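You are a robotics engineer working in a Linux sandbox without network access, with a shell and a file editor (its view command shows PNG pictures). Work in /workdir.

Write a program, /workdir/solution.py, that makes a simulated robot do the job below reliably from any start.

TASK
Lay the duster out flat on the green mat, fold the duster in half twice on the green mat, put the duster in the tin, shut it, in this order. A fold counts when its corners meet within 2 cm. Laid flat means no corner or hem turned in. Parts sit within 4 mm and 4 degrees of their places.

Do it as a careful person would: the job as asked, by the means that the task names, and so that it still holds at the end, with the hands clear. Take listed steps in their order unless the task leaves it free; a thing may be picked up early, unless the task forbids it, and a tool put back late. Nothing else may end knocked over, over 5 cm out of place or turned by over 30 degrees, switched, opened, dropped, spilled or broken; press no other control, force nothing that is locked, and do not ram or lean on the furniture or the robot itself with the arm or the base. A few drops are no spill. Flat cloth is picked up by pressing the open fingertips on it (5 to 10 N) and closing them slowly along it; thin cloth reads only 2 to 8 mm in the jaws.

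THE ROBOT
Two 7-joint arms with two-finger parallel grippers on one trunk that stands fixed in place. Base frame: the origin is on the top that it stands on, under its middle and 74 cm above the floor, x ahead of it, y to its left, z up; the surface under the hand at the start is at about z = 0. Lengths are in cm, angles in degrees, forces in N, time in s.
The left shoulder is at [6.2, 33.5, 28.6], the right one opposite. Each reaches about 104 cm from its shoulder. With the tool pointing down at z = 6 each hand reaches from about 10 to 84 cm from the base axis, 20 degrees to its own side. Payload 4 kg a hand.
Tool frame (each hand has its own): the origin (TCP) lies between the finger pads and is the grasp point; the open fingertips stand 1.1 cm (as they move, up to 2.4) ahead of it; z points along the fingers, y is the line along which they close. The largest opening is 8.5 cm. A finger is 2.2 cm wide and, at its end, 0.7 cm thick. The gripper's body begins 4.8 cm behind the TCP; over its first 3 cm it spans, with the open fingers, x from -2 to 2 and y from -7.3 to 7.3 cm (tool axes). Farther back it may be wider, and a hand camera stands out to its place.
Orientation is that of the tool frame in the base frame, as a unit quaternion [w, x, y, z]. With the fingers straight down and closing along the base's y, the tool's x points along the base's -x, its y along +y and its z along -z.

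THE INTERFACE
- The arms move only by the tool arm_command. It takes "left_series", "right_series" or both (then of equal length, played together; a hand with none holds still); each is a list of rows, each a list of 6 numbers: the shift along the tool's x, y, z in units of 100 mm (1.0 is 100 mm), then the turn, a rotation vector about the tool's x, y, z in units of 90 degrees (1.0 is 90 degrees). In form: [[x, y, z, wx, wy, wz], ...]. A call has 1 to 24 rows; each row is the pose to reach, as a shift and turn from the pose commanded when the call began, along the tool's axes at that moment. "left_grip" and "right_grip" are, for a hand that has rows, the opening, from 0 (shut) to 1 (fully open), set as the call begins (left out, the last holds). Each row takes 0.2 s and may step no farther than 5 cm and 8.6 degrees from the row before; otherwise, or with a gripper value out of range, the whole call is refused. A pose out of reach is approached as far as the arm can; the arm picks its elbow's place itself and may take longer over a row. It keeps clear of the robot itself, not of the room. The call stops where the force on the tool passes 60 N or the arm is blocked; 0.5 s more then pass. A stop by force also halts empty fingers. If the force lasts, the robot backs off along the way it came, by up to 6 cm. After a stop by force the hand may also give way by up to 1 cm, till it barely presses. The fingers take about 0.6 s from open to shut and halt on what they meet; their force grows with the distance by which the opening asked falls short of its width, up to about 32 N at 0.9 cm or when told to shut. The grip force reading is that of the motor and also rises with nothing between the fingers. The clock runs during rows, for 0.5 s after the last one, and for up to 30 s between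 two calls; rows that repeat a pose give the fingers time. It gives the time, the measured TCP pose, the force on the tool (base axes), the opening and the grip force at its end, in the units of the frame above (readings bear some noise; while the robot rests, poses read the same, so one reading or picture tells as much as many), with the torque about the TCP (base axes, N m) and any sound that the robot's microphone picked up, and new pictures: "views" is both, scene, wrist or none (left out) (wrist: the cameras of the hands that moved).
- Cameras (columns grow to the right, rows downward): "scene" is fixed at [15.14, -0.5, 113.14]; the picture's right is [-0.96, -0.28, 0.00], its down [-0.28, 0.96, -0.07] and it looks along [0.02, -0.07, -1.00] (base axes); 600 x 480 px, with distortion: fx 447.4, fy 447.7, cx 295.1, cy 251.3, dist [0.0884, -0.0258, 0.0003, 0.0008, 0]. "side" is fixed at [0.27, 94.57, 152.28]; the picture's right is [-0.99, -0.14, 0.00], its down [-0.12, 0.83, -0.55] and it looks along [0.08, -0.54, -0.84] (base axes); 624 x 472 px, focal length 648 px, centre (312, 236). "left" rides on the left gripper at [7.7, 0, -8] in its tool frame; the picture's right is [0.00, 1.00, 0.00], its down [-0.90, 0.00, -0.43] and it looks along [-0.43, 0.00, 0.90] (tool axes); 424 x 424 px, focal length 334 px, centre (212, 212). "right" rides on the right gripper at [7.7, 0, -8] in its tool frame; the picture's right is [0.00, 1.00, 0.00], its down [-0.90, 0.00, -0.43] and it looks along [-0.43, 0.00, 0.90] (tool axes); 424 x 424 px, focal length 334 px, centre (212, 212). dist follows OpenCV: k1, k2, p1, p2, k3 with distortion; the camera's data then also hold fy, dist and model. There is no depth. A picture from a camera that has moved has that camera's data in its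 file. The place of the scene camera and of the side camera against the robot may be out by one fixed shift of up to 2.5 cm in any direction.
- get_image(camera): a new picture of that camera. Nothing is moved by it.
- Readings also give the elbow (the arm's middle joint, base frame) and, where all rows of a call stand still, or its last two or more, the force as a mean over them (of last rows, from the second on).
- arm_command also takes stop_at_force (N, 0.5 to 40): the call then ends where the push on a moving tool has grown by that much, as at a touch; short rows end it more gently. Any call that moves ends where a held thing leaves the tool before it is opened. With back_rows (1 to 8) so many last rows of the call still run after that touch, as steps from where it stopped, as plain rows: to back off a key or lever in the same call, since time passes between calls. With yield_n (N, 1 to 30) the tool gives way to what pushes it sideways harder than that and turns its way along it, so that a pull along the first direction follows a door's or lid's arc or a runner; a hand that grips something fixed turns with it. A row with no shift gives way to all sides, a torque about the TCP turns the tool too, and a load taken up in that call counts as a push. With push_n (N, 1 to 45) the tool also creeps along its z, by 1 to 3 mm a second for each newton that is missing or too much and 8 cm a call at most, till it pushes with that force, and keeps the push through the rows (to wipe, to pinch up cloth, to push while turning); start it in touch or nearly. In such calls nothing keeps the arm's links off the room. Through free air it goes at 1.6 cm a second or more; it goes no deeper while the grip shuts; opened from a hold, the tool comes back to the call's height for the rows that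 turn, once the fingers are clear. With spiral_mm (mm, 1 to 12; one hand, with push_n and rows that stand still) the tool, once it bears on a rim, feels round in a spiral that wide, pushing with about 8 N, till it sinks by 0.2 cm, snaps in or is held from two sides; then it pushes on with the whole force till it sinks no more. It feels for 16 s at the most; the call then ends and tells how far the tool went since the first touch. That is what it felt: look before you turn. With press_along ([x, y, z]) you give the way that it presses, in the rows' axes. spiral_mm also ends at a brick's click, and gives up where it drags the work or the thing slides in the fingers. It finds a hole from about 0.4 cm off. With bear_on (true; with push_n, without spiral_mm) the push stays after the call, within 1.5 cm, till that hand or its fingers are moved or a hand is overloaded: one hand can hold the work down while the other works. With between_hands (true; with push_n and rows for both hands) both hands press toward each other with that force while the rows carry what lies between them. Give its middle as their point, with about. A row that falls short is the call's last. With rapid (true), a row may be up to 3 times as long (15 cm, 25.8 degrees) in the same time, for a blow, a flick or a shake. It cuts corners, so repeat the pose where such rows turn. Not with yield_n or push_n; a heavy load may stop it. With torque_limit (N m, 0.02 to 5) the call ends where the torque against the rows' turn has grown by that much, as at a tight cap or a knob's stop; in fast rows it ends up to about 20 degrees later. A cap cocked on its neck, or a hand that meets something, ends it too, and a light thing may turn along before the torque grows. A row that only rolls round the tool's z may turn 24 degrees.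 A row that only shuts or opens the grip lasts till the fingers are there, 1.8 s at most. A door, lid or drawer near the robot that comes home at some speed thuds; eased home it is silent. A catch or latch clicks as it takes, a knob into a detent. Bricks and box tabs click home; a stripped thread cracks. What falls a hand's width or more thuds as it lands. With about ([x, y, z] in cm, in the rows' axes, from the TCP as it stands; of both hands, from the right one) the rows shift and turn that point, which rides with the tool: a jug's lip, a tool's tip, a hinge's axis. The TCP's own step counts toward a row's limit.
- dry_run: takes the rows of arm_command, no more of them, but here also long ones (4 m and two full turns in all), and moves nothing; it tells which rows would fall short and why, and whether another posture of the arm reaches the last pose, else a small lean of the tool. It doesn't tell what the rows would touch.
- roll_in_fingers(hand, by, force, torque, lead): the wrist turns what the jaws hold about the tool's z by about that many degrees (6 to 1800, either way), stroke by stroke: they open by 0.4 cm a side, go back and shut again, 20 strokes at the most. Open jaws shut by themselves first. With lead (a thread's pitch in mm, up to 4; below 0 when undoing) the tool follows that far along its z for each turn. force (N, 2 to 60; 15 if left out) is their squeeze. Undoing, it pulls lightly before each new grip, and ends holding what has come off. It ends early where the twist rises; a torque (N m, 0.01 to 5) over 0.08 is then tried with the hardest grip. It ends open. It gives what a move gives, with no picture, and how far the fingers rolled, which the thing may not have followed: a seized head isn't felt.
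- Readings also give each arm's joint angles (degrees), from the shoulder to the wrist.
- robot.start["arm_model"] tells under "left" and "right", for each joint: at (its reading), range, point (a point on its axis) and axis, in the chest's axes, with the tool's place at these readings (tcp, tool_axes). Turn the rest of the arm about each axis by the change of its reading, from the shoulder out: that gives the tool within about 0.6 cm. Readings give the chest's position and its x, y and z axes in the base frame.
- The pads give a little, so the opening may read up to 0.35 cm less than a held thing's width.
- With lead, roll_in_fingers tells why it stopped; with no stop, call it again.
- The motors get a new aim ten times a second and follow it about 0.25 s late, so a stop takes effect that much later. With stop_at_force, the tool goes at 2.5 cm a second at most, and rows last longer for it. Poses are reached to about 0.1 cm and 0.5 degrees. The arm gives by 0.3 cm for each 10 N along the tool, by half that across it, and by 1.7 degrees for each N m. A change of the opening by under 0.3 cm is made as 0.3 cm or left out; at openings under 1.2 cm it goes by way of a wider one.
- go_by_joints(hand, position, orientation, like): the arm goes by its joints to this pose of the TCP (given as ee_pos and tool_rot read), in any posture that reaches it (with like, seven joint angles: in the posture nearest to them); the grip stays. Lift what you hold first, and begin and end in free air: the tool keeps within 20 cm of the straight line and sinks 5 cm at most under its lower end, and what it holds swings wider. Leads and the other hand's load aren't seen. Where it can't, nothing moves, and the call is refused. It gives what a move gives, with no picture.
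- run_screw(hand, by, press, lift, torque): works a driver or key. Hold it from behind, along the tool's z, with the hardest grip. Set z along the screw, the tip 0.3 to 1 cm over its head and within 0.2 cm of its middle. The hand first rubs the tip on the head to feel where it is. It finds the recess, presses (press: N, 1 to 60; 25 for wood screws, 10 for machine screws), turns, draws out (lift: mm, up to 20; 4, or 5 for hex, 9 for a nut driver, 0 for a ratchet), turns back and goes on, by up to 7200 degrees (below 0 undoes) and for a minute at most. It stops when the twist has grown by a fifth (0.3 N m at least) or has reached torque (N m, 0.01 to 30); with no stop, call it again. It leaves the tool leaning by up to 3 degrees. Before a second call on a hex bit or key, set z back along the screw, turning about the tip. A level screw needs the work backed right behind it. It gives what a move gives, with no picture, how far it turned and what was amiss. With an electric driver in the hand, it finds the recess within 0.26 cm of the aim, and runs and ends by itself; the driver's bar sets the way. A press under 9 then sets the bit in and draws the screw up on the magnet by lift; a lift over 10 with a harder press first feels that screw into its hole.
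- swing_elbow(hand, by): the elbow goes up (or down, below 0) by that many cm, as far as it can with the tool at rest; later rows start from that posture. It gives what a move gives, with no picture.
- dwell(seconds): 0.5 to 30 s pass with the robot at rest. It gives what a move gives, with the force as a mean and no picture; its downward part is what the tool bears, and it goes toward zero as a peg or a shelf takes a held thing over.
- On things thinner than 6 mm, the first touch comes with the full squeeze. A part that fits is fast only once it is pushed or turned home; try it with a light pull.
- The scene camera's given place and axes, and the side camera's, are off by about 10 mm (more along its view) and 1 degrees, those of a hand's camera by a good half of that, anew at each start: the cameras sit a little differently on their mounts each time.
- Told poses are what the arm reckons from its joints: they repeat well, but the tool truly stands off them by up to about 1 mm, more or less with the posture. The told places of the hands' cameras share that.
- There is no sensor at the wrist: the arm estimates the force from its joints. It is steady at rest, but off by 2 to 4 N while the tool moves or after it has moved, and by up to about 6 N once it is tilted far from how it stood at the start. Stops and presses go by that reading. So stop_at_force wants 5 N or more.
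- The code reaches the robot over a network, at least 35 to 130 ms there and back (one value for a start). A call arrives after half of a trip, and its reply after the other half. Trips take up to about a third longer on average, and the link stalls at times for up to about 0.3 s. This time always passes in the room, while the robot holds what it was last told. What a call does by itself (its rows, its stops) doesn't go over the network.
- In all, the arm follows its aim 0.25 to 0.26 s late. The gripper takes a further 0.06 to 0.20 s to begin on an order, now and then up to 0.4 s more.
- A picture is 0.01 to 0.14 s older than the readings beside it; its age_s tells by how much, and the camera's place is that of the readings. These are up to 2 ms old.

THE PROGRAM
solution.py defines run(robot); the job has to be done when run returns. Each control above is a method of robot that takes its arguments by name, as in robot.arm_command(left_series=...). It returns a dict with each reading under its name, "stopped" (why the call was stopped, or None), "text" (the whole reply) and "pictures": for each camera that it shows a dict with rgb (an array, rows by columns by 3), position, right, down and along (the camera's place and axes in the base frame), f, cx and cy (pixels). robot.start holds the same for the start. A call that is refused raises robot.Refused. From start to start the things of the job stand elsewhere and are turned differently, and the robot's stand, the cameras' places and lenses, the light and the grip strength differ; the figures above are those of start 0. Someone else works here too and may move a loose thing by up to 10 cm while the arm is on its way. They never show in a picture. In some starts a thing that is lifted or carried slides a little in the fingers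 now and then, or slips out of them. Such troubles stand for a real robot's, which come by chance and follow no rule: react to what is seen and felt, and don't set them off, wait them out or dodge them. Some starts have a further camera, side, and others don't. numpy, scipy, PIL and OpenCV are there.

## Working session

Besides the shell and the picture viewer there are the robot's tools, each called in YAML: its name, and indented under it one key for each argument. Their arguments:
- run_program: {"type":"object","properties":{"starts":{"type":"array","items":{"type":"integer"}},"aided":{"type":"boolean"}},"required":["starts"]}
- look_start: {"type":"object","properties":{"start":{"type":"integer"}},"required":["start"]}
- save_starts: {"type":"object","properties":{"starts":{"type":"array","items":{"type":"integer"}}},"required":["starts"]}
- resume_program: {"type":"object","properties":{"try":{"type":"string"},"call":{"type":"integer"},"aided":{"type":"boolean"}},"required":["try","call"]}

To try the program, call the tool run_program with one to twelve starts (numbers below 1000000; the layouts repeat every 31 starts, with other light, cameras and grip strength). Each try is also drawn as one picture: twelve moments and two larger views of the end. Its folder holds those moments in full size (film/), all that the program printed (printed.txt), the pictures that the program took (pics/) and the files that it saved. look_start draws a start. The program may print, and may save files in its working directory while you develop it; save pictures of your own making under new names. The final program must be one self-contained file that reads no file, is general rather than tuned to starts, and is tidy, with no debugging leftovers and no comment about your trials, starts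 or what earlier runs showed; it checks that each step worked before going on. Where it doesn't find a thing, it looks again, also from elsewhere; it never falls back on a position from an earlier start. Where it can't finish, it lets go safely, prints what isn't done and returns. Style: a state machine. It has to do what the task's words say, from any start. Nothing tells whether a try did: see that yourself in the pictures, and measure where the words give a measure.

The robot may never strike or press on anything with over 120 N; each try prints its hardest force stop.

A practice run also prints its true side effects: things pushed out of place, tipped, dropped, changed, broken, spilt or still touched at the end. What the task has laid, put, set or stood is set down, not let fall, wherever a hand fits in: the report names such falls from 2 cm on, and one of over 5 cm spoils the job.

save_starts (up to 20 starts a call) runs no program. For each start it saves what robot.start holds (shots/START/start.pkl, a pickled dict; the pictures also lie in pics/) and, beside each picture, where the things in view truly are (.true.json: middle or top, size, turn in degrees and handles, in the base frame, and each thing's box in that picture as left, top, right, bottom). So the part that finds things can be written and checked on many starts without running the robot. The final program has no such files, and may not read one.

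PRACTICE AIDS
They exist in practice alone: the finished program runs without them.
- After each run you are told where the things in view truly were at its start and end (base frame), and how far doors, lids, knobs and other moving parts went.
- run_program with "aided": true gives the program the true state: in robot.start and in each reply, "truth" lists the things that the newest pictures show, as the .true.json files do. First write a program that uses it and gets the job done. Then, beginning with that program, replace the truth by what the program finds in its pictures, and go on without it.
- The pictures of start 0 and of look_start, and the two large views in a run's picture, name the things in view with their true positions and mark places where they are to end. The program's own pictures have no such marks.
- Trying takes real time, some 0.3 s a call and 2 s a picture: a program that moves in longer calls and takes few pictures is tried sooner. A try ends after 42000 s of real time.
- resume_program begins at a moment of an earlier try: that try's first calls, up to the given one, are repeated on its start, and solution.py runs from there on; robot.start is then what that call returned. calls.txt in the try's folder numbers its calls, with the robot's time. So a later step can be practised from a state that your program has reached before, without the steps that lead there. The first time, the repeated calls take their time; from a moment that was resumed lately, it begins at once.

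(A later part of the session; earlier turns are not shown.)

```bash
cd /workdir && cat dev/main.py dev/sc1.py dev/x3.py dev/spy.py dev/fold4.py
```

```text
# ---------------------------------------------------------------- the job

MOST_STEPS = 48
FOLDED = SIDE / 2 + 0.2
LEFT_TO_DO = {"find_things": 0, "make_room": 0, "spread": 0, "fold_once": 1, "fold_twice": 1, "check_folds": 1,
              "put_back": 2, "stow": 2, "check_tin": 2, "shut": 3}
STEPS = ("laying the duster flat on the mat", "folding it twice", "putting it in the tin", "shutting the tin")


class Job:
    """The state machine. Each state looks whether the step before it has worked, acts, and names the next."""

    def __init__(self, robot):
        self.robot, self.arms = robot, Arms(robot)
        self.eyes = Eyes(robot, self.arms)
        self.scene = Scene(self.arms, self.eyes)
        self.hands = Hands(self.arms, self.eyes, self.scene)
        self.spreader = Spreader(self.hands)
        self.tin_moves = self.drags = self.lays = self.tugs = self.idle = self.troubles = 0
        self.least_flaw = np.inf
        self.flat = self.tin_home = None

    def run(self):
        state = "find_things"
        for _ in range(MOST_STEPS):
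            try:
                if state != "find_things" and self.scene.tin is None:
                    self.scene.find_boxes()
                state, self.troubles = getattr(self, state)(), 0
            except (Trouble, self.robot.Refused) as trouble:
                print(f"{state}: {trouble}")
                self.troubles += 1
                self.let_go()
                state = "spread" if state == "fold_once" else state
            if state == "done":
                return
        print("Not done:", ", ".join(STEPS[LEFT_TO_DO[state]:]))

    def let_go(self):
        """Sets down whatever the hands still hold and takes them clear."""
        arms = self.arms
        try:
            for hand in HANDS:
                if not arms.holds(hand):
                    arms.hold([hand], 1, grip={hand: max(arms.width(hand), 2.5)})
                    if arms.where(hand)[2] < 8:
                        self.hands.lift(hand)
            holding = [hand for hand in HANDS if arms.holds(hand)]
            if len(holding) == 1 and arms.where(holding[0])[2] > 8 and arms.width(holding[0]) < 2:
                self.scene.park(OTHER[holding[0]])
                self.spreader.trail(holding[0], self.scene.mat.yaw - 105, hanging=True)
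            elif holding:
                arms.move({hand: arms.where(hand) * (1 - UP) + 1.5 * UP for hand in holding}, step=0.5, stop_at_force=5)
                arms.hold(holding, 2, grip={hand: arms.width(hand) + 2.2 for hand in holding})
                self.hands.lift(*holding)
        except (Trouble, self.robot.Refused):
            arms.hold(HANDS, 2, grip=dict.fromkeys(HANDS, 4.0))
        self.scene.mind(*(box for box in (self.scene.tin, self.scene.lid) if box))

    def start_over(self):
        self.least_flaw, self.tugs, self.lays = np.inf, 0, self.lays + 2
        return "make_room"

    def shift_tin(self, zones, worth):
        """Moves the tin out of some zones, as near its own place as they allow; False if it may stay."""
        scene = self.scene
        scene.measure(scene.tin)
        self.tin_home = self.tin_home or Rect(scene.tin.centre, scene.tin.yaw, TIN_SIDE)
        goal, gain = free_place(scene.tin, self.tin_home, scene.lid, zones)
        self.tin_moves = self.tin_moves + 1 if gain > worth and self.tin_moves < 3 else 0
        if self.tin_moves:
            move_tin(self.arms, scene, goal)
        return self.tin_moves > 0

    def find_things(self):
        self.arms.set_posture("right", PARK["right"])
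        self.scene.find_mat()
        self.scene.find_boxes()
        return "make_room"

    def make_room(self):
        mat = self.scene.mat
        zones = [Rect(mat.at(5, -2), mat.yaw, mat.size + [10, 12]), Rect(mat.at(0, -30), mat.yaw, (28, 24))]
        return "make_room" if self.shift_tin(zones, 12) else "spread"

    def spread(self):
        spreader, mat, outline = self.spreader, self.scene.mat, self.scene.find_duster()
        sheet = outline.fit((SIDE, SIDE))
        tips = outline.corner_tips(sheet)
        share, (slack, bulge) = outline.share(sheet), outline.flaws(tips)
        flaw = max(slack, 1.4 * bulge, 40 * (0.985 - share))
        self.idle = self.idle + 1 if flaw > self.least_flaw - 0.15 else 0
        self.least_flaw, self.tugs = min(flaw, self.least_flaw), self.tugs + 1
        placed = spare(sheet, mat) > -0.4 - 0.15 * self.tugs
        allowed = 3.2 if self.idle >= 2 else min(0.9 + 0.3 * (self.lays + self.tugs) + 0.6 * (not placed), 3.2)
        if flaw < allowed and placed:
            self.flat = outline, tips
            return "fold_once"
        if flaw < allowed and self.tugs < 12:
            self.least_flaw = np.inf
            spreader.place(outline, sheet, tips)
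        elif flaw < 7.5 and bulge < 2.9 and self.idle < 2 and self.tugs < 10:
            spreader.smooth(outline, sheet, tips, self.idle)
        else:
            self.least_flaw, self.tugs = np.inf, 0
            heaped = outline.centre[1] < mat.centre[1] - 22 or self.scene.tin.outside(outline.centre) < 0
            pair = None if heaped else spreader.plan_lay(outline, self.lays > 0 and share < 0.62, self.troubles)
            if pair:
                self.lays += 1
                spreader.lay(outline, pair)
            else:
                self.drags += 1
                spreader.drag(outline, self.drags - 1)
        return "spread"

    def fold_once(self):
        self.tugs = 0
        fold_sheet(self.hands, *self.flat)
        return "fold_twice"

    def folded_shape(self, outline, length):
        """The rectangle that the duster fills when folded to a length, or None where its corners do not meet."""
        shape = outline.fit((FOLDED, length))
        short, over = outline.misfit(shape)
        return shape if short < 2.2 and over < 1.5 else None

    def fold_twice(self):
        outline = self.scene.find_duster()
        strip = self.folded_shape(outline, SIDE)
        if strip is None or self.scene.mat.outside(strip.corners()).max() > 1.5:
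            return self.start_over()
        fold_strip(self.hands, outline, strip)
        return "check_folds"

    def check_folds(self):
        return "put_back" if self.folded_shape(self.scene.find_duster(), FOLDED) else self.start_over()

    def put_back(self):
        return "put_back" if self.shift_tin([Rect(self.scene.duster, self.scene.mat.yaw, FOLDED + 3)], 3) else "stow"

    def stow(self):
        outline = self.scene.find_duster()
        packet = self.folded_shape(outline, FOLDED)
        if packet is None:
            return self.start_over()
        stow_packet(self.hands, outline, packet.facing(self.scene.mat.yaw - 90))
        return "check_tin"

    def check_tin(self):
        sight = self.scene.measure(self.scene.tin)
        return "shut" if lies_in_tin(sight, self.scene.tin) else self.start_over()

    def shut(self):
        scene = self.scene
        scene.measure(scene.lid)
        if put_lid_on(self.arms, scene):
            scene.measure(scene.lid)
            if dist(scene.lid.centre, scene.tin.centre) < 1.0:
                return "done"
        return "check_tin"


def run(robot):
    Job(robot).run()

RES=('032_start10',123)
def drawn_back(w): return 5.715-np.sqrt(5.715**2-max(w/2-.66,0)**2)
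def astride(pin,yaw,inward,w,tilt):
    back=FINGER*(tilt>0); t=np.radians(tilt); side=w/2+back; short=drawn_back(w)
    return pose(pin[:2]-(side*np.cos(t)+short*np.sin(t)-back)*unit(inward),pin[2]+side*np.sin(t)-short*np.cos(t),yaw,tilt,inward)
def rock(arms,hand,pin,yaw,inward,w,tilt,push,grip=True,**k):
    p=arms.where(hand); t0=p[4:]@unit(inward); w0=arms.width(hand)
    pin=pin+[0,0,p[2]-astride(pin,yaw,inward,w0,t0)[2]]
    if not grip: w=w0
    n=max(int(np.ceil(abs(tilt-t0)/4)),1)
    rows=[astride(pin,yaw,inward,w,t) for t in np.linspace(t0,tilt,n+1)[1:]]
    rows=[astride(pin,yaw,inward,w,t0)]*(2*grip)+rows+rows[-1:]
    if grip: k['grip']={hand:w}
    arms.press(hand,rows,push,**k)
    note('   pinz',round(pin[2],2),'tilt',round(arms.where(hand)[4:]@unit(inward),1),'slip',round((arms.where(hand)-astride(pin,yaw,inward,arms.width(hand),arms.where(hand)[4:]@unit(inward)))[:2]@unit(inward),2))
V='wrist' if VIEWS else 'none'
def scoop(hands,hand,edge,inward,D,steps,e=.65,push=8):
    arms=hands.arms; w=D+.8
    yaw=unwound(hand,pose(edge,1,nearest(inward+90,0,180)))[3]
    close=hands.hover(hand,pose(edge,.5,yaw),w); seen=close.rim_toward(edge+2*unit(inward),inward+180); note('edge',fmt(edge),seen.round(2))
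    edge=edge+((seen-edge)@unit(inward))*unit(inward); pin=np.r_[edge+D*unit(inward),.55]
    zero=arms.bear_on(hand,astride(pin,yaw,inward,w,0),w,push); push+=zero
    arms.tilt_onto_mat(hand,unit(inward),push); t=arms.where(hand)[4:]@unit(inward)
    rock(arms,hand,pin,yaw,inward,D-e,t*(w+.3)/(D-e+.3),push,views=V)
    for ww,tt in steps: rock(arms,hand,pin,yaw,inward,ww,tt,push,grip=ww is not None,views=V)
    for ww,f in ((.5,4),(0,3)): arms.press(hand,[arms.where(hand)+pose(unit(inward)*(arms.width(hand)-max(ww,.45))/2,0,0)]*3,zero+f,grip={hand:ww})
    arms.hold([hand],1,views=V)
    return zero
def put_down(arms,hand,way,zero,w):
    arms.touch(hand,arms.where(hand)-2*UP)
    p=arms.where(hand); pin=np.r_[p[:2]-arms.width(hand)/2*unit(way),p[2]]
    for ww in (2,3.5,5,6.5):
        if ww<=w: rock(arms,hand,pin,p[3],way+180,ww,0,zero+4,views=V if ww in(2,5) else 'none')
    arms.move({hand:arms.where(hand)+10*UP},step=2)
def flip(job,D,steps,e,more=0):
    hands,arms,hand=job.hands,job.arms,'right'
    o=job.scene.find_duster(); strip=o.fit((FOLDED,SIDE)); way=nearest(strip.yaw,0,180)-90
    edge,far=(o.rim_toward(strip.centre,way+t) for t in(180,0))
    zero=scoop(hands,hand,edge,way,D,steps,e)
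    p=arms.where(hand); end=far-(D+.3-more)*unit(way); span=dist(p[:2],end)
    route=[pose(p[:2]+s*(end-p[:2]),1+z*span,p[3],l,way) for s,z,l in((.04,.1,0),(.2,.29,0),(.5,.4,8),(.75,.33,18),(.92,.17,22),(1,.04,12))]
    arms.move({hand:route[:3]},step=1.5,views=V); arms.move({hand:route[3:]},step=1.5,views=V)
    arms.move({hand:pose(end,1.5,p[3])}); put_down(arms,hand,way,zero,6.5)
    job.scene.duster=strip.centre+7*unit(way); job.scene.find_duster()
def trial(job):
    if os.environ.get('V'): job.find_things(); job.scene.duster=np.array([24,15.])
    else: load(job,f'/workdir/runs/{RES[0]}/state{RES[1]:03d}.pk')
    flip(job,5.2,[(None,25),(None,50),(3.9,50),(3.1,45),(None,20),(2.3,0),(1.4,0)],.65)
def run(robot): guarded(trial,begin(robot))

import os, sys, traceback, builtins
ROBOT=None; VIEWS=not os.environ.get('V')
def startno(): return int(os.getcwd().split('start')[-1])
def note(*a): ROBOT.note(*a)
def print(*a): builtins.print(*a); note('PRINT',*a)
def fmt(v):
    if isinstance(v,Rect): return f'R({v.centre.round(2).tolist()} {v.yaw:.1f} {v.size.round(1).tolist()} t{v.top:.1f})'
    if isinstance(v,Tip): return f'Tip({v.place.round(1).tolist()} {v.inward:.0f} q{v.quality:.2f})'
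    if isinstance(v,Outline): return f'Outline(a{v.area/784:.3f} open{v.open.mean() if len(v.open) else 0:.2f} {fmt(v.tips)})'
    if isinstance(v,Pair): return f'Pair(c{v.cost:.1f} along{v.along:.0f} {fmt(v.tips)} {fmt(v.poses)})'
    if isinstance(v,np.ndarray): return str(v.round(1).tolist())
    if isinstance(v,(list,tuple)): return '['+' '.join(fmt(x) for x in v)+']'
    if isinstance(v,dict): return '{'+' '.join(f'{k}:{fmt(x)}' for k,x in v.items())+'}'
    if isinstance(v,(float,np.floating)): return f'{v:.2f}'
    if isinstance(v,(str,int,bool,np.bool_,type(None))): return str(v)
    return '.'
def watch(owner,name,before=False):
    f=globals()[name] if owner is None else getattr(owner,name)
    def g(*a,**k):
        if before: note('>>',name,fmt([x for x in a if not isinstance(x,Outline)]))
        r=f(*a,**k)
        if not before: note('==',name,fmt([x for x in a if not isinstance(x,Outline)]),'->',fmt(r))
        return r
    if owner is None: globals()[name]=g
    else: setattr(owner,name,staticmethod(g) if isinstance(owner.__dict__[name],staticmethod) else g)
_play=Arms.play
def play(self,rows,*a,**k):
    m=self.margin(rows)
    if len(m)>6 or m.min()<1: self.robot.note('  margin',m.min().round(1),'at',m.argmin(),'of',len(m),{h:np.round(r[-1]).tolist() for h,r in rows.items()})
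    if m.min()<0.5 and os.environ.get('V'):
        for i in range(len(m)):
            if m[i]<0.5: builtins.print(self.robot.n+1,i,m[i].round(1),[(h[0],rows[h][i].round().astype(int).tolist(),float(clearance(h,rows[h][i],self.boxes).round(1)[0]),int(joint_margin(h,rows[h][i])[0])) for h in rows])
    if (len(rows)==2 or LIMIT.get('look') and self.holds(next(iter(rows)))) and not a and 'views' not in k and 'push_n' not in k and VIEWS: k['views']='both'
    return _play(self,rows,*a,**k)
Arms.play=play
def dump(job,state):
    sc=job.scene
    _pk.dump(dict(state=state,gains=job.eyes.gains,fixes=job.eyes.fixes,shut=job.arms.shut,duster=sc.duster,
        rects={k:getattr(sc,k) and vars(getattr(sc,k)) for k in('mat','tin','lid')},
        home=job.tin_home and vars(job.tin_home),job={k:v for k,v in vars(job).items() if isinstance(v,(int,bool))}),open(f'state{job.robot.n:03d}.pk','wb'))
def load(job,path):
    d=_pk.load(open(path,'rb')); sc=job.scene
    job.eyes.gains,job.eyes.fixes,job.arms.shut,sc.duster=d['gains'],d['fixes'],d['shut'],d['duster']
    for k,v in d['rects'].items(): setattr(sc,k,v and Rect(**v))
    vars(job).update(d['job']); job.tin_home=d['home'] and Rect(**d['home']); sc.mind(sc.tin,sc.lid); dump(job,d['state']); return d['state']
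class Enough(BaseException): pass
LIMIT=dict(t=900,real=4500)
def staged(name):
    f=getattr(Job,name)
    def g(self):
        if self.arms.reading['time']-self.robot.start['time']>LIMIT['t'] or _tm.time()-self.robot.t0>LIMIT['real']: raise Enough
        note('STATE',name,'after call',self.robot.n,'t',self.arms.reading['time']); dump(self,name)
        if os.environ.get('V'): builtins.print('STATE',name,self.robot.n,self.arms.reading['time'])
        return f(self)
    setattr(Job,name,g)
for _n in LEFT_TO_DO: staged(_n)
for _o,_n in ((Outline,'misfit'),(Outline,'flaws'),(Outline,'differs'),(Scene,'follow'),(Scene,'find_duster'),(Spreader,'plan_lay'),(Hands,'hover'),(Arms,'pinch'),(Arms,'tilt_onto_mat'),
              (None,'free_place'),(None,'lies_in_tin'),(None,'put_lid_on'),(None,'seat_lid'),(None,'resting_place')): watch(_o,_n)
for _o,_n in ((Spreader,'drag'),(Spreader,'lay'),(Spreader,'tug'),(Spreader,'smooth'),(Spreader,'place'),(Spreader,'trail'),(Pair,'take'),(Pair,'stretch'),(Pair,'release'),(Hands,'take'),(None,'move_tin'),(Job,'let_go')): watch(_o,_n,True)
def begin(robot):
    global ROBOT
    ROBOT=Spy(robot); return Job(ROBOT)
def guarded(f,*a):
    try: f(*a)
    except Enough: print('ENOUGH')
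    except Exception: print(traceback.format_exc())
def run(robot): guarded(begin(robot).run)


import pickle as _pk, time as _tm
class Spy:
    def __init__(s,r):
        s._r=r; s.start=r.start; s.Refused=r.Refused; s.n=0; s.t0=_tm.time(); s.f=open('log.txt','w'); s.truth={}; s._keep(r.start)
    def note(s,*a): s.f.write(' '.join(map(str,a))+'\n'); s.f.flush()
    def _keep(s,r):
        for t in r.get('truth',[]) or []: s.truth[t['name']]=t if 'centre' in t else s.truth.get(t['name'],t)
        if r.get('pictures'):
            d=dict(r); d['pictures']={c:dict(p,rgb=cv2.imencode('.png',p['rgb'])[1]) for c,p in r['pictures'].items()}
            _pk.dump(d,open(f'r{s.n:03d}.pkl','wb'))
            for t in r.get('truth',[]) or []:
                if t['name'][:3]=='tin' and 'centre' in t: s.note('    B',t['name'],t['centre'],t['yaw'],t['tilt'])
                if t['name']=='duster': s.note('    T',t['own_corners'],'top',t['top_z'],'open',t['lies_open'],{k:v for k,v in t.items() if k not in('name','own_corners','top_z','lies_open','corners','box','centre')} or '')
    def __getattr__(s,name):
        def f(**k):
            s.n+=1
            try: r=getattr(s._r,name)(**k)
            except s.Refused as e: s.note(s.n,name,'REFUSED',e); raise
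            o={a:b for a,b in k.items() if not a.endswith('series') and a not in('press_along','orientation','like') and b!='none'}
            s.note(s.n,name[:4],f"t={r.get('time')} real={_tm.time()-s.t0:.0f}",o,(r.get('stopped') or '')[:110], r['text'][:300] if name=='dry_run' else [l for l in r['text'].split('\n') if 'reach' in l or not l.startswith(('time','left','right','chest')) and 'stopped' not in l] or '')
            for h in HANDS:
                if (h+'_series' in k or k.get('hand')==h) and h+'_ee_pos' in r:
                    s.note('   ',h[0],r[h+'_ee_pos'],'F',r[h+'_wrist_force'],*(('M',r[h+'_wrist_torque']) if 'push_n' in k else ()),'w',r[h+'_grip_width'],r[h+'_finger_force'],'q',[round(x) for x in r[h+'_joint angles']],'e',[round(x) for x in r[h+'_elbow']])
            s._keep(r)
            return r
        return f

STARTS=[int(s) for s in '7 9 10 11 12 13 16 17 18 20 21 22'.split()]
def idx(): return STARTS.index(startno()) if startno() in STARTS else startno()%12
LIMIT.update(t=700,real=3900)
_pl=Spreader.plan_lay
def plan_lay(self,*a):
    global AT_CORNER
    AT_CORNER=AT_CORNER._replace(aside=[.01,1.7,3.1][idx()%3]); return _pl(self,*a)
Spreader.plan_lay=plan_lay
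_ft=Job.fold_twice
def fold_twice(self):
    global AT_STRIP,FLIP_FLOP
    o=[4.4,5.2][idx()//6]; LIMIT['look']=1; AT_STRIP=AT_STRIP._replace(opening=o,depth=o/2-.8); FLIP_FLOP=o+.4; return _ft(self)
Job.fold_twice=fold_twice
def check_folds(self):
    note('STATE check_folds after call',self.robot.n); dump(self,'check_folds')
    o=self.scene.find_duster(); self.folded_shape(o,FOLDED)
    return 'put_back' if o.area<260 else self.start_over()
Job.check_folds=check_folds
def stow_corner(hands, outline, packet):
    scene, arms, tin = hands.scene, hands.arms, hands.scene.tin
    out=packet.yaw+225; tip=Tip(outline.corner_tips(packet)[2].place,out+180,0); P=Pinch(2.6,8.5,6.0); plans=[]
    PATH=((21,22,15),(20,16,20),(11,11.5,25),(4,6.5,25),(0,3,25),(0,1.8,25))
    for way in nearest(tin.yaw+np.arange(45,360,90),out):
        end=tin.centre+7*unit(way); hand,p,cost=hands.nearer_hand(tip,P,[(end,way-out)],'right')
        route=[pose(end-b*unit(way),z,p[3]+way-out,l,way) for b,z,l in PATH]
        plans.append((cost+((way-out)/120)**2+max(3-room_for(hand,route,ROOM).min(),0),way,hand,p))
    _,way,hand,p=min(plans,key=lambda x:x[0]); scene.park(OTHER[hand]); hands.take(hand,p,tip,P,outline); p=arms.where(hand)
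    hands.carry({hand:[pose(p[:2]+b*unit(tip.inward),z,p[3],l,out) for b,z,l in ((1,5,5),(3,12,10),(5,23,10))]})
    scene.mind(scene.lid); scene.duster=tin.centre
    hands.carry({hand:pose(tin.centre-4*unit(way),23,p[3]+way-out)}); scene.follow(tin,[hands.eyes.snap(hand)])
    way=nearest(tin.yaw+45,way,90); end=tin.centre+7*unit(way); route=[pose(end-b*unit(way),z,p[3]+way-out,l,way) for b,z,l in PATH]
    hands.carry({hand:route[:2]}); hands.carry({hand:route[2:]},step=1.2,stop_at_force=12)
    arms.hold([hand],3,grip={hand:arms.width(hand)+1.8}); hands.lift(hand); scene.mind(tin,scene.lid)
def stow(self):
    note('STATE stow after call',self.robot.n); dump(self,'stow')
    global AT_PACKET
    k=idx()%4; w=[8.0,6.2,6.2,0][k]; AT_PACKET=AT_PACKET._replace(opening=w,depth=w/2-.9); note('>> S%d'%k)
    o=self.scene.find_duster(); f=o.fit((FOLDED,FOLDED))
    if k==3: stow_corner(self.hands,o,f.facing(0))
    else: stow_packet(self.hands,o,f.facing([-90,-90,0][k]))
    return 'check_tin'
Job.stow=stow
def check_tin(self):
    note('STATE check_tin after call',self.robot.n); dump(self,'check_tin')
    lies_in_tin(self.scene.measure(self.scene.tin),self.scene.tin); raise Enough
Job.check_tin=check_tin
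```

```bash
cd /workdir && cat dev/sight.py dev/cloth.py dev/eyes.py dev/scene.py
```

```text
# ---------------------------------------------------------------- pictures

CAMERA_PLACE = np.array([7.7, 0, -8.0])
CAMERA_AIM = np.array([-0.33, 0, 0.944])
MOUNT_ERROR = (0.5, 0.5, 0.7, 0.5, 0.5, 0.5)
MAT_SIDE = 37.1
TINT_LEVEL = {"yellow": 0.33, "green": 0.22, "blue": 0.25}
FIXED_BALLS = (np.vstack([np.linspace(a, b, 2 + int(dist(a, b) / 2)) for a, b, _ in FIXED_RODS]),
               np.hstack([np.full(2 + int(dist(a, b) / 2), r) for a, b, r in FIXED_RODS]))


def white_gains(rgb):
    """Channel gains that make the greyish parts of a picture grey."""
    pixels = rgb.reshape(-1, 3).astype(float)
    top, low = pixels.max(1), pixels.min(1)
    greys = pixels[(top - low < 0.25 * top) & (top > 40) & (top < 245)]
    if len(greys) < 1000:
        return np.ones(3)
    return 1 / np.median(greys / greys.mean(1, keepdims=True), axis=0)


class Sight:
    """One picture: its camera, how yellow, green and blue it is, and where the robot hides the room."""

    def __init__(self, picture, gains, fix, balls, opening=None):
        self.told_place = np.array(picture["position"], float)
        self.told_axes = np.array([picture["right"], picture["down"], picture["along"]], float).T
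        self.focal = np.array([picture["f"], picture.get("fy", picture["f"])], float)
        self.middle = np.array([picture["cx"], picture["cy"]], float)
        self.lens = picture.get("dist", (0,) * 5)
        self.correct(fix)
        r, g, b = cv2.GaussianBlur((picture["rgb"] * gains).astype(np.float32), (0, 0), 0.7).transpose(2, 0, 1)
        top = np.max([r, g, b], axis=0) + 10
        self.tint = {"yellow": np.minimum(r - b, 1.3 * (g - b)) / top, "green": np.minimum(g - r, 2 * (g - b)) / top,
                     "blue": np.minimum(b - r, 1.6 * (b - g)) / top}
        self.clear = np.pad(np.ones(np.array(r.shape) - 6, np.uint8), 3)
        for centre, radius in zip(*balls):
            depth = (centre - self.place) @ self.axes[:, 2]
            if depth > max(radius, 0.5 * dist(centre, self.place)):
                size = radius * self.focal[0] * dist(centre, self.place) / depth**2
                cv2.circle(self.clear, self.pixels(centre).round().astype(int).tolist(), int(size), 0, -1)
        if opening is not None:
            rows, columns = np.indices(r.shape) - self.middle[::-1, None, None]
            self.clear[(rows > 25 + 3 * opening) & (abs(columns) > 13 * opening - 18) | (rows > 180)] = 0

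    def correct(self, fix):
        """Shifts (cm) and turns (degrees) the camera in its own axes."""
        self.place = self.told_place + self.told_axes @ fix[:3]
        self.axes = self.told_axes @ Rot.from_rotvec(fix[3:], degrees=True).as_matrix()

    def pixels(self, points):
        p = (points - self.place) @ self.axes
        x, y = np.clip(np.moveaxis(p[..., :2] / np.maximum(p[..., 2:], 1e-3), -1, 0), -1.5, 1.5)
        k1, k2, p1, p2, k3 = self.lens
        r = np.minimum(x * x + y * y, 1.2)
        gain = 1 + k1 * r + k2 * r**2 + k3 * r**3
        bent = [x * gain + 2 * p1 * x * y + p2 * (r + 2 * x * x), y * gain + p1 * (r + 2 * y * y) + 2 * p2 * x * y]
        return np.stack(bent, -1) * self.focal + self.middle

    def ground(self, pixels, z):
        """Where the rays of a hand camera's pixels meet the level z."""
        rays = np.c_[(pixels - self.middle) / self.focal, np.ones(len(pixels))] @ self.axes.T
        return self.place[:2] + rays[:, :2] * ((z - self.place[2]) / np.minimum(rays[:, 2:], -1e-3))

    def sample(self, points, colour, blue_hides):
        """Whether each point of a grid has the colour, and whether it can be seen."""
        at = self.pixels(points).astype(np.float32)
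        clear = self.clear.copy()
        if colour == "yellow" and blue_hides:
            clear[cv2.dilate(np.uint8(self.tint["blue"] > TINT_LEVEL["blue"]), None, iterations=2) > 0] = 0
        return (cv2.remap(self.tint[colour], at, None, cv2.INTER_LINEAR) > TINT_LEVEL[colour],
                cv2.remap(clear, at, None, cv2.INTER_NEAREST) > 0)

    def outline(self, colour):
        """Pixels on the outer edges of a colour's large patches, where nothing lies over them."""
        fine = np.uint8(cv2.resize(self.tint[colour], None, fx=3, fy=3) > TINT_LEVEL[colour])
        fine = cv2.morphologyEx(fine, cv2.MORPH_CLOSE, cv2.getStructuringElement(cv2.MORPH_ELLIPSE, (25, 25)))
        patches = cv2.findContours(fine, cv2.RETR_EXTERNAL, cv2.CHAIN_APPROX_NONE)[0]
        points = np.vstack([np.zeros((0, 2))] + [p[::8, 0] for p in patches if len(p) > 300]) / 3 - 1 / 3
        plain = self.clear.copy()
        for other in {"yellow", "blue"} - {colour}:
            plain[self.tint[other] > TINT_LEVEL[other]] = 0
        columns, rows = points.round().astype(int).T
        return points[cv2.erode(plain, None, iterations=4)[rows, columns] > 0]


class Chart:
    """A view of one colour from straight above, merged from sights."""

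    def __init__(self, sights, colour, centre, reach, cell, z=0.3, blue_hides=True):
        self.cell, self.origin = cell, np.asarray(centre[:2], float) - reach
        steps = np.arange(0, 2 * reach, cell)
        self.xy = np.stack(np.meshgrid(steps, steps), -1) + self.origin
        points = np.dstack([self.xy, np.full(self.xy.shape[:2], z)])
        coloured, visible = np.array([s.sample(points, colour, blue_hides) for s in sights]).swapaxes(0, 1)
        self.seen = visible.any(0)
        self.seen[[0, -1]] = self.seen[:, [0, -1]] = False
        self.mask = self.seen & (coloured | ~visible).all(0)

    def places(self, cells):
        return self.origin + np.asarray(cells) * self.cell

    def read(self, grid, xy):
        cells = np.clip(np.round((np.asarray(xy) - self.origin) / self.cell).astype(int), 0, len(grid) - 1)
        return grid[cells[..., 1], cells[..., 0]]

    def disc(self, radius):
        n = int(round(radius / self.cell))
        return np.uint8(np.hypot(*np.mgrid[-n:n + 1, -n:n + 1]) <= n + 0.3)

    def keep_largest(self, gap):
        """Drops all but the largest patch, with its narrow gaps and its holes filled."""
        closed = cv2.morphologyEx(np.uint8(self.mask), cv2.MORPH_CLOSE, self.disc(gap))
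        patches = cv2.findContours(closed, cv2.RETR_EXTERNAL, cv2.CHAIN_APPROX_NONE)[0]
        self.rim, filled = np.zeros((0, 2)), np.zeros_like(closed)
        if patches:
            rim = max(patches, key=cv2.contourArea)
            self.rim = self.places(rim[:, 0])
            cv2.drawContours(filled, [rim], 0, 1, -1)
        self.mask = filled > 0
        self.area = self.mask.sum() * self.cell**2
        return self


def bounding(points, top=0.0):
    centre, size, yaw = cv2.minAreaRect(np.float32(points))
    return Rect(centre, yaw, size, top)


def calibrate(sights, mat):
    """The mat, and each hand camera's small offset on its mount, from the mat's edges in several sights."""
    edges = [(hand, s, s.outline("green")) for hand, s in sights]
    edges = [(hand, s, e[abs(mat.outside(s.ground(e, mat.top))) < 2.5]) for hand, s, e in edges]

    def unpack(v):
        return Rect(v[:2], v[2], v[3:5], mat.top), {"left": v[5:11], "right": v[11:]}

    def misfit(v, limit):
        rect, fixes = unpack(v)
        parts = [v[5:] / np.tile(MOUNT_ERROR, 2), [7 * (rect.size.mean() - MAT_SIDE)]]
        for hand, s, e in edges:
            s.correct(fixes[hand])
            parts.append(limit * np.tanh(rect.outside(s.ground(e, rect.top)) / limit) / 0.6)
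        return np.hstack(parts)

    v = np.r_[mat.centre, mat.yaw, mat.size, np.zeros(12)]
    for limit in (2.0, 0.3):
        v = least_squares(misfit, v, args=(limit,), max_nfev=40).x
    return unpack(v)


def find_squares(sights, side, centre, reach, least):
    """Blue squares near a place, best first, each with whether it has a knob in its middle."""
    chart, cloth = (Chart(sights, colour, centre, reach + side, 0.5, 2.0, False) for colour in ("blue", "yellow"))
    plain = chart.seen & ~chart.mask & ~cloth.mask
    votes = np.float32(chart.mask) - plain
    offsets = np.stack(np.meshgrid(*[np.arange(-32, 33) * chart.cell] * 2), -1)
    yaws, scores = np.arange(0, 90, 6), []
    for yaw in yaws:
        outside = Rect((0, 0), yaw, side).outside(offsets)
        kernel = (outside < 0) - 0.5 * ((outside > 1) & (outside < 3.5))
        scores.append(cv2.filter2D(votes, -1, kernel / (outside < 0).sum(), borderType=cv2.BORDER_CONSTANT))
    scores, found = np.array(scores) * (np.linalg.norm(chart.xy - centre, axis=-1) < reach), []
    while len(found) < 2 and scores.max() > least:
        k, row, column = np.unravel_index(scores.argmax(), scores.shape)
        square = Rect(chart.xy[row, column], yaws[k], side)
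        scores[:, square.outside(chart.xy) < 0.35 * side] = 0
        middle = np.linalg.norm(chart.xy - square.centre, axis=-1) < 4
        found.append((square, (middle & plain).sum() * chart.cell**2 > 2))
    return found


def fit_box(sights, guess, top):
    """Fits the outline of a blue box to the sights; gives it with the share of its outline that fits."""
    levels = np.linspace(0, top, 5)
    rays = np.hstack([[s.ground(e, z) for z in levels] for s in sights for e in [s.outline("blue")]])
    rays = rays[:, abs(guess.outside(rays).min(0)) < 2.5]
    if rays.shape[1] < 30:
        return guess, 0.0

    def misfit(v):
        return np.r_[Rect(v[:2], v[2], v[3]).outside(rays).min(0), v[3] - guess.size[0]]

    v = np.r_[guess.centre, guess.yaw, guess.size[0]]
    for scale in (0.6, 0.08):
        v = least_squares(misfit, v, loss="cauchy", f_scale=scale, max_nfev=40).x
    box = Rect(v[:2], v[2], v[3], top)
    fitting = rays[-1, abs(misfit(v)[:-1]) < 0.2] - box.centre
    return box, len(np.unique(np.degrees(np.arctan2(fitting[:, 1], fitting[:, 0])) // 15)) / 24


# ---------------------------------------------------------------- the duster's outline

SIDE = 27.8
DIAGONAL = 39.1
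RIM_STEP = 0.1


class Tip:
    """A point of the outline that juts out; quality tells how much it looks like a plain corner."""

    def __init__(self, place, inward, quality):
        self.place, self.inward, self.quality = place, inward, quality


def line_through(points):
    """Middle of points and their direction, from the first to the last."""
    middle = points.mean(0)
    along = np.linalg.svd(points - middle, full_matrices=False)[2][0]
    return middle, along * np.sign(along @ (points[-1] - points[0]))


def cross(a, b):
    return a[..., 0] * b[..., 1] - a[..., 1] * b[..., 0]


class Outline(Chart):
    """The duster as seen from above: its rim, anticlockwise in even steps, and its tips."""

    def __init__(self, sights, centre, reach, z=0.3):
        super().__init__(sights, "yellow", centre, reach, RIM_STEP, z)
        self.keep_largest(RIM_STEP)
        self.tips, self.open = [], np.zeros(len(self.rim), bool)
        if self.area > 4:
            rim = gaussian_filter1d(self.rim[::-1], 1.5, axis=0, mode="wrap")
            walked = np.r_[0, np.linalg.norm(np.diff(rim, axis=0), axis=1).cumsum()]
            self.rim = np.c_[tuple(np.interp(np.arange(0, walked[-1], RIM_STEP), walked, c) for c in rim.T)]
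            self.open = self.read(cv2.erode(np.uint8(self.seen | self.mask), self.disc(0.4), borderValue=0), self.rim) > 0
            self.centre = self.xy[self.mask].mean(0)
            self.find_tips()

    def stretch(self, first, last):
        return np.arange(first, last) % len(self.rim)

    def find_tips(self):
        before, after = self.rim - np.roll(self.rim, 12, 0), np.roll(self.rim, -12, 0) - self.rim
        turn = np.degrees(np.arctan2(cross(before, after), (before * after).sum(1)))
        for i in np.flatnonzero((turn > 32) & (turn == maximum_filter1d(turn, 25, mode="wrap"))):
            if not self.open[self.stretch(i - 20, i + 20)].all():
                continue
            (a, to_tip), (b, away) = (line_through(self.rim[self.stretch(i + k, i + k + 17)]) for k in (-21, 5))
            angle = 180 - np.degrees(np.arctan2(cross(to_tip, away), to_tip @ away))
            apex = a + to_tip * cross(b - a, away) / max(cross(to_tip, away), 0.2)
            blunt = np.linalg.norm(self.rim[self.stretch(i - 5, i + 6)] - apex, axis=1).min()
            quality = np.exp(-((angle - 88) / 26)**2 - (max(blunt - 0.2, 0) / 0.3)**2)
            self.tips.append(Tip(apex if blunt < 0.4 else self.rim[i], heading(away - to_tip), quality))

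    def fit(self, size):
        """The rectangle of a size whose sides follow most of the outline without cutting through it."""
        rim, half = self.rim[self.open | (self.open.sum() < 30)][::3], np.asarray(size) / 2
        tries = []
        for yaw in range(0, 180, 2):
            axes = np.array([unit(yaw), unit(yaw + 90)])
            along = self.rim @ axes.T
            tries += [Rect(np.array(c) @ axes, yaw, size) for c in product(*zip(along.min(0) + half, along.max(0) - half))]
        gaps = np.array([rect.outside(rim) for rect in tries])
        best = tries[(np.exp(-(gaps / 0.5)**2) - 2 * (gaps > 0.8)).sum(1).argmax()]
        v = least_squares(lambda v: Rect(v[:2], v[2], size).outside(rim), np.r_[best.centre, best.yaw],
                          loss="cauchy", f_scale=0.3, max_nfev=20).x
        return Rect(v[:2], v[2], size)

    def tip_near(self, place, within):
        """The most corner-like tip near a place, if there is one."""
        return max((t for t in self.tips if dist(t.place, place) < within), key=lambda t: t.quality, default=None)

    def corner_tips(self, rect):
        """The tips at a rectangle's corners; where none is seen, the corner or the outline's nearest point stands in."""
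        tips = []
        for k, corner in enumerate(rect.corners()):
            tip, gaps = self.tip_near(corner, 3.5), np.linalg.norm(self.rim - corner, axis=1)
            place = tip.place if tip else self.rim[gaps.argmin()] if self.open[gaps.argmin()] else corner
            tips.append(Tip(place, rect.yaw + 225 + 90 * k, tip.quality + 0.01 if tip else 0))
        return tips

    def share(self, rect):
        """The duster's area against a rectangle's, counting what is hidden of the rectangle as covered."""
        hidden = ~self.seen & ~self.mask & (rect.outside(self.xy) < 0)
        return (self.area + hidden.sum() * self.cell**2) / rect.size.prod()

    def farthest(self, direction):
        """The point of the outline that lies farthest in a direction."""
        place = self.rim[(self.rim @ unit(direction)).argmax()]
        return Tip(place, heading(self.centre - place), 0)

    def rim_toward(self, place, direction):
        """Where a line from a place inside the outline leaves it."""
        offsets = self.rim - place
        return self.rim[(offsets @ unit(direction) / np.linalg.norm(offsets, axis=1)).argmax()]

    def misfit(self, rect):
        """How far (cm) the outline falls short of a rectangle at the most, and how far it juts out of it."""
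        gaps = rect.outside(self.rim[self.open])
        return -gaps.min(initial=0), gaps.max(initial=0)

    def flaws(self, tips):
        """By how much (cm) the diagonals between four tips fall short, and the outline bulges beyond them."""
        corners = np.array([tip.place for tip in tips])
        sides = np.roll(corners, -1, 0) - corners
        beyond = cross(self.rim[self.open][:, None] - corners, sides) / np.maximum(np.linalg.norm(sides, axis=1), 1)
        return DIAGONAL - np.linalg.norm(corners[:2] - corners[2:], axis=1).min(), beyond.max(initial=0)

    def differs(self, earlier):
        """Whether this outline, as far as it is seen, is not where an earlier one was."""
        rims = [self.rim[self.open][::5], earlier.rim[earlier.open][::5]]
        rims[1] = rims[1][self.read(cv2.erode(np.uint8(self.seen), self.disc(1.0)), rims[1]) > 0]
        rims[0] = rims[0][earlier.read(cv2.erode(np.uint8(earlier.seen), self.disc(1.0)), rims[0]) > 0]
        if not len(self.rim):
            return True
        gaps = np.hstack([np.linalg.norm(a[:, None] - b[::3], axis=-1).min(1) for a, b in zip(rims, (earlier.rim, self.rim))])
        return len(gaps) > 0 and np.mean(gaps > 1.5) > 0.35


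# ---------------------------------------------------------------- looking

class Eyes:
    """Takes pictures, from wherever a thing can be seen best."""

    def __init__(self, robot, arms):
        self.robot, self.arms = robot, arms
        self.gains = {name: white_gains(p["rgb"]) for name, p in robot.start["pictures"].items()}
        self.fixes = {name: np.zeros(6) for name in self.gains}

    def hiding(self, but=None):
        """Balls round the robot's parts, except for one hand."""
        parts = [FIXED_BALLS]
        for hand in HANDS:
            centres, radii = self.arms.balls(hand)
            first = len(HAND_BALLS) if hand == but else 0
            parts.append((centres[0, first:], radii[first:]))
        return np.vstack([c for c, _ in parts]), np.hstack([r for _, r in parts])

    def snap(self, camera, close=False):
        if camera in HANDS:
            self.arms.hold([camera], 1, views="wrist")
            picture, opening = self.arms.reading["pictures"][camera], self.arms.width(camera)
        else:
            picture, opening = self.robot.get_image(camera=camera)["pictures"][camera], None
        return Sight(picture, self.gains[camera], self.fixes[camera], ((), ()) if close else self.hiding(camera), opening)

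    def viewpoint(self, hand, xy, height, reach, yaw=None):
        """The pose from which a hand's camera best sees a round place on the table."""
        poses = np.array([pose((0, 0), 0, y, lean, y) for y in range(0, 360, 15) for lean in (-32, -20, -8, 4, 16)])
        tcp, rot = frames(poses)
        eye, aim = tcp + rot @ CAMERA_PLACE, rot @ CAMERA_AIM
        wanted = np.r_[xy[:2], 0] + aim * height / aim[:, 2:]
        poses[:, :3] = wanted - eye
        poses = unwound(hand, poses)
        ring = np.array([np.r_[xy[:2] + reach * unit(a), 0] for a in range(0, 360, 30)])
        other = self.arms.balls(OTHER[hand])
        centres, radii = np.vstack([FIXED_BALLS[0], other[0][0]]), np.r_[FIXED_BALLS[1], other[1]]
        hidden = [np.mean([(rod_distance(centres, e, p) < radii).any() for p in ring]) for e in wanted]
        here = self.arms.where(hand)
        turn = abs(poses[:, 3] - here[3]) / 150 if yaw is None else abs(nearest(poses[:, 3], yaw) - yaw) / 30
        cost = (2 * np.maximum(SAFE_GAP + 1 - room_for(hand, poses, self.arms.boxes, other), 0) + turn
                + 3 * np.array(hidden) + np.degrees(np.arccos(-aim[:, 2])) / 20
                + np.maximum(abs(posture(hand, poses)[0][:, 6]) - 130, 0) / 10)
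        return poses[cost.argmin()]

    def look(self, hand, xy, height, reach=10.0, yaw=None):
        self.arms.travel(hand, self.viewpoint(hand, xy, height, reach, yaw), grip={hand: FULL_OPENING})
        return self.snap(hand)


# ---------------------------------------------------------------- the things

PARK = {"left": pose((20, 62), 26, 60), "right": pose((46, -36), 24, 0)}
ROOM = [Rect((115, 0), 0, (100, 400), 200), Rect((0, -111), 0, (400, 100), 200), Rect((50, 92), 0, (28, 100), 32)]
SEARCH = np.array([(36, -20), (42, 4), (30, -40), (18, -14), (24, 18)], float)
TIN_SIDE, TIN_HEIGHT, TIN_WALL = 18.6, 5.0, 0.5
LID_HEIGHT = 1.5


class Scene:
    """Finds the things and keeps where they were last seen."""

    def __init__(self, arms, eyes):
        self.arms, self.eyes = arms, eyes
        self.mat = self.tin = self.lid = self.duster = None
        self.mind()

    def mind(self, *boxes):
        """Sets which boxes the arms keep clear of, besides the room."""
        self.arms.boxes = ROOM + list(boxes)

    def park(self, hand):
        if dist(self.arms.where(hand)[:3], PARK[hand][:3]) > 2:
            self.arms.travel(hand, unwound(hand, PARK[hand]))

    def overview(self, colour, least):
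        """A colour's largest patch on the work top, from the fixed camera, if need be with the arms aside."""
        for aside in ((), HANDS):
            for hand in aside:
                self.park(hand)
            chart = Chart([self.eyes.snap("scene")], colour, (25, -10), 48, 0.5).keep_largest(2.0)
            if chart.area > least:
                return chart
        return None

    def find_mat(self):
        """Finds the mat, and by it how the hand cameras sit on their mounts."""
        seen = self.overview("green", 700)
        if seen is None:
            raise Trouble("the mat is not in sight")
        rough = bounding(seen.rim, 0.2)
        corner = max(rough.corners(), key=lambda c: c[0] - c[1])
        near = corner + (rough.centre - corner) * 0.35
        views = {"left": ((near, 32, 8, -140), (near, 26, 8, 50), (rough.centre, 56, 18, -40)),
                 "right": ((rough.centre, 56, 18, 70), (near, 26, 8, -30), (near, 32, 8, 170))}
        sights = []
        for hand, places in views.items():
            self.park(OTHER[hand])
            sights += [(hand, self.eyes.look(hand, *place)) for place in places]
        wide = Chart([sights[2][1], sights[3][1]], "green", rough.centre, 35, 0.4).keep_largest(1.5)
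        if wide.area < 700:
            raise Trouble("the mat is not in sight")
        mat, fixes = calibrate(sights, bounding(wide.rim, 0.2))
        self.mat = mat.facing(0)
        self.eyes.fixes.update(fixes)

    def find_boxes(self):
        """Finds the tin and its lid, from as many places as that takes."""
        self.park("left")
        sights = []
        for place in SEARCH:
            sights.append(self.eyes.look("right", place, 62, 20))
            found = {knob: square for square, knob in find_squares(sights, TIN_SIDE, (30, -15), 45, 0.45)}
            if len(found) == 2:
                self.tin, self.lid = fit_box(sights, found[False], TIN_HEIGHT)[0], fit_box(sights, found[True], LID_HEIGHT)[0]
                return self.mind(self.tin, self.lid)
        raise Trouble("the tin and its lid are not both in sight")

    def measure(self, box):
        """Looks closely at a box that was seen before, and follows it if it has been moved."""
        self.park("left")
        for turn in (None, None, 120):
            sight = self.eyes.look("right", box.centre, 32 + box.top, 12, turn and self.arms.where("right")[3] + turn)
            before = box.centre
            if self.follow(box, [sight]) > 0.6 and dist(box.centre, before) < 4:
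                return sight
        self.tin = self.lid = None
        raise Trouble("the tin or its lid is not where it was")

    @staticmethod
    def follow(box, sights):
        """Fits a box's place to sights; gives the share of its outline that they bear out."""
        guesses = [box] + [square for square, _ in find_squares(sights, TIN_SIDE, box.centre, 13, 0.15)[:1]]
        fit, share = max((fit_box(sights, guess, box.top) for guess in guesses), key=lambda f: f[1])
        if share > 0.25:
            box.centre, box.yaw = fit.centre, nearest(fit.yaw, box.yaw, 90)
        return share

    def find_duster(self):
        """The duster's outline, from as many places as it takes to see nearly all of it."""
        if self.duster is None:
            seen = self.overview("yellow", 40)
            self.duster = SEARCH[0] if seen is None else seen.rim.mean(0)
        hand = "left" if self.duster[1] < -8 and self.duster[0] < 25 else "right"
        self.park(OTHER[hand])
        sights, places = [], list(SEARCH)
        while len(sights) < 3 and places:
            yaw = self.arms.where(hand)[3] + 110 if sights else None
            sights.append(self.eyes.look(hand, self.duster, 48, 16, yaw))
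            outline = Outline(sights, self.duster, 30)
            if outline.area < 60:
                sights, self.duster = [], places.pop(0)
                continue
            self.duster = outline.centre
            if outline.open.mean() > 0.95:
                break
        if not sights:
            self.duster = None
            raise Trouble("the duster is not in sight")
        return outline

    def support(self, xy):
        """The height of what cloth lies on at a place."""
        return self.lid.top if self.lid.outside(xy) < 1 else 0.0
```

```bash
cd /workdir && sed -i 's/way=nearest(strip.yaw,0,180)-90/way=nearest(strip.yaw,0,180)+90/' dev/sc1.py && sh mk.sh sc1 && V=1 python3 dev/fake.py 10 24 15 0 14 27.8 | tail -30; python3 lg.py fake_start10 22 70 | cut -c1-190 | grep -v '^    [lr] ' | head -70
```

```text
STATE find_things 0 0
sim 86 cpu 6

22 t34.6 right: 1.0 [''] |r [31.44 4.05 21.85] F [0.0 0.0 0.0] w 8.5 0.0
23 t35.4  [''] |r [31.44 4.05 21.85] F [0.0 0.0 0.0] w 8.5 0.0 B tin [42.0 -10.4] 20.0 0 B tin lid [32.5 -38.0] -82.0 0
24 t35.4 hand: right,  [''] |r [34.63 -25.11 51.85] F [0.0 0.0 0.0] w 8.5 0.0
25 t36.2 right: 1.0 [''] |r [34.63 -25.11 51.85] F [0.0 0.0 0.0] w 8.5 0.0
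26 t37.0  [''] |r [34.63 -25.11 51.85] F [0.0 0.0 0.0] w 8.5 0.0 B tin [42.0 -10.4] 20.0 0 B tin lid [32.5 -38.0] -82.0 0
27 t37.0 hand: right,  [''] |r [22.68 10.06 37.85] F [0.0 0.0 0.0] w 8.5 0.0
28 t37.8 right: 1.0 [''] |r [22.68 10.06 37.85] F [0.0 0.0 0.0] w 8.5 0.0
29 t38.6  [''] |r [22.68 10.06 37.85] F [0.0 0.0 0.0] w 8.5 0.0 B tin [42.0 -10.4] 20.0 0 B tin lid [32.5 -38.0] -82.0 0
  # == find_duster [.] -> Outline(a0.504 open1.00 [Tip([31.0, 1.1] 134 q1.00) Tip([31.0, 28.9] -134 q1.00) Tip([17.0, 28.9] -45 q1.00) Tip([17.0, 1.0] 46 q1.00)]) M9.2
30 t41.6 right: 0.70 [''] |r [18.96 1.07 13.8] F [0.0 0.0 0.0] w 6.0 0.0
31 t42.4  [''] |r [18.96 1.07 13.8] F [0.0 0.0 0.0] w 6.0 0.0 B tin [42.0 -10.4] 20.0 0 B tin lid [32.5 -38.0] -82.0 0
  # == hover [. right [24.0, 1.1, 0.5, -0.0, 0.0, 0.0] 6.00] -> Outline(a0.141 open0.48 [Tip([17.0, 1.1] 45 q0.99)])
  # edge [24.0, 1.1] [23.98  1.07]
32 t44.2 right: 0.70 [''] |r [23.96 3.27 3.35] F [0.0 0.0 0.0] w 6.0 0.0
33 t46.0 saf: 5 force [''] |r [23.96 3.27 2.6] F [0.0 0.0 0.0] w 6.0 0.0
34 t47.0 push_n: 8.0 [''] |r [23.96 3.27 2.6] F [0.0 0.0 0.0] M [0.0 0.0 0.0] w 6.0 0.0
35 t48.6 push_n: 8.0 [''] |r [23.96 2.85 2.56] F [0.0 0.0 0.0] M [0.0 0.0 0.0] w 6.0 0.0
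36 t50.0 push_n: 8.0 [''] |r [23.96 3.02 2.59] F [0.0 0.0 0.0] M [0.0 0.0 0.0] w 6.0 0.0
  # == tilt_onto_mat [. right [0.0, 1.0] 8.00] -> 0.68
37 t51.4 right: 0.53, push_n: 8.0 [''] |r [23.96 3.73 2.85] F [0.0 0.0 0.0] M [0.0 0.0 0.0] w 4.55 0.0
  #    pinz 1.12 tilt -8.0 slip -0.0 M4.3
38 t54.0 push_n: 8.0 [''] |r [23.96 5.15 4.25] F [0.0 0.0 0.0] M [0.0 0.0 0.0] w 4.55 0.0
  #    pinz 1.12 tilt 25.0 slip 0.0 M3.6
39 t56.2 push_n: 8.0 [''] |r [23.96 6.64 4.73] F [0.0 0.0 0.0] M [0.0 0.0 0.0] w 4.55 0.0
  #    pinz 1.12 tilt 50.0 slip -0.0
40 t57.6 right: 0.45, push_n: 8.0 [''] |r [23.96 6.92 4.54] F [0.0 0.0 0.0] M [0.0 0.0 0.0] w 3.9 0.0
  #    pinz 1.12 tilt 50.0 slip 0.0
41 t59.2 right: 0.36, push_n: 8.0 [''] |r [23.96 6.96 4.29] F [0.0 0.0 0.0] M [0.0 0.0 0.0] w 3.1000000000000005 0.0
  #    pinz 1.13 tilt 45.0 slip 0.0 M3.6
42 t61.4 push_n: 8.0 [''] |r [23.96 5.62 3.99] F [0.0 0.0 0.0] M [0.0 0.0 0.0] w 3.1000000000000005 0.0
  #    pinz 1.12 tilt 20.0 slip -0.0 M4.4
43 t63.6 right: 0.27, push_n: 8.0 [''] |r [23.96 5.12 3.4] F [0.0 0.0 0.0] M [0.0 0.0 0.0] w 2.3 0.0
  #    pinz 1.12 tilt 0.0 slip -0.0
44 t65.0 right: 0.16, push_n: 8.0 [''] |r [23.96 5.57 3.42] F [0.0 0.0 0.0] M [0.0 0.0 0.0] w 1.4 0.0
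  #    pinz 1.12 tilt 0.0 slip -0.0
45 t66.2 right: 0.05, push_n: 4.0 [''] |r [23.96 6.02 3.42] F [0.0 0.0 0.0] M [0.0 0.0 0.0] w 0.5 0.0
46 t67.4 right: 0.0, push_n: 3.0 [''] |r [23.96 6.04 3.42] F [0.0 0.0 0.0] M [0.0 0.0 0.0] w 1.2 0.0
47 t68.2  [''] |r [23.96 6.04 3.42] F [0.0 0.0 0.0] w 1.2 0.0 M5.7
48 t70.6  [''] |r [23.98 15.04 10.22] F [0.0 0.0 0.0] w 1.2 0.0 M4.9
49 t73.0  [''] |r [24.0 23.88 3.94] F [0.0 0.0 0.0] w 1.2 0.0
50 t74.0  [''] |r [24.0 23.4 3.8] F [0.0 0.0 0.0] w 1.2 0.0
51 t75.4 saf: 5 force [''] |r [24.0 23.4 2.6] F [0.0 0.0 0.0] w 1.2 0.0
52 t76.8 right: 0.23, push_n: 4.0 [''] |r [24.0 23.8 2.59] F [0.0 0.0 0.0] M [0.0 0.0 0.0] w 2.0 0.0
  #    pinz 0.3 tilt 0.0 slip 0.0
53 t78.2 right: 0.41, push_n: 4.0 [''] |r [24.0 24.55 2.5] F [0.0 0.0 0.0] M [0.0 0.0 0.0] w 3.5 0.0
  #    pinz 0.3 tilt 0.0 slip 0.0
54 t79.6 right: 0.58, push_n: 4.0 [''] |r [24.0 25.3 2.3] F [0.0 0.0 0.0] M [0.0 0.0 0.0] w 5.0 0.0
  #    pinz 0.3 tilt 0.0 slip 0.0
55 t81.0 right: 0.76, push_n: 4.0 [''] |r [24.0 26.05 1.98] F [0.0 0.0 0.0] M [0.0 0.0 0.0] w 6.5 0.0
  #    pinz 0.3 tilt 0.0 slip 0.0
56 t82.6  [''] |r [24.0 26.05 11.98] F [0.0 0.0 0.0] w 6.5 0.0 M4.6
57 t84.8 right: 1.0 [''] |r [19.07 20.67 37.85] F [0.0 0.0 0.0] w 8.5 0.0
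58 t85.6  [''] |r [19.07 20.67 37.85] F [0.0 0.0 0.0] w 8.5 0.0 B tin [42.0 -10.4] 20.0 0 B tin lid [32.5 -38.0] -82.0 0
  # == find_duster [.] -> Outline(a0.504 open1.00 [Tip([31.1, 1.2] 136 q0.99) Tip([31.0, 29.0] -136 q1.00) Tip([17.0, 29.0] -46 q0.99) Tip([17.0, 1.2] 44 q0.99)])
  # 
```

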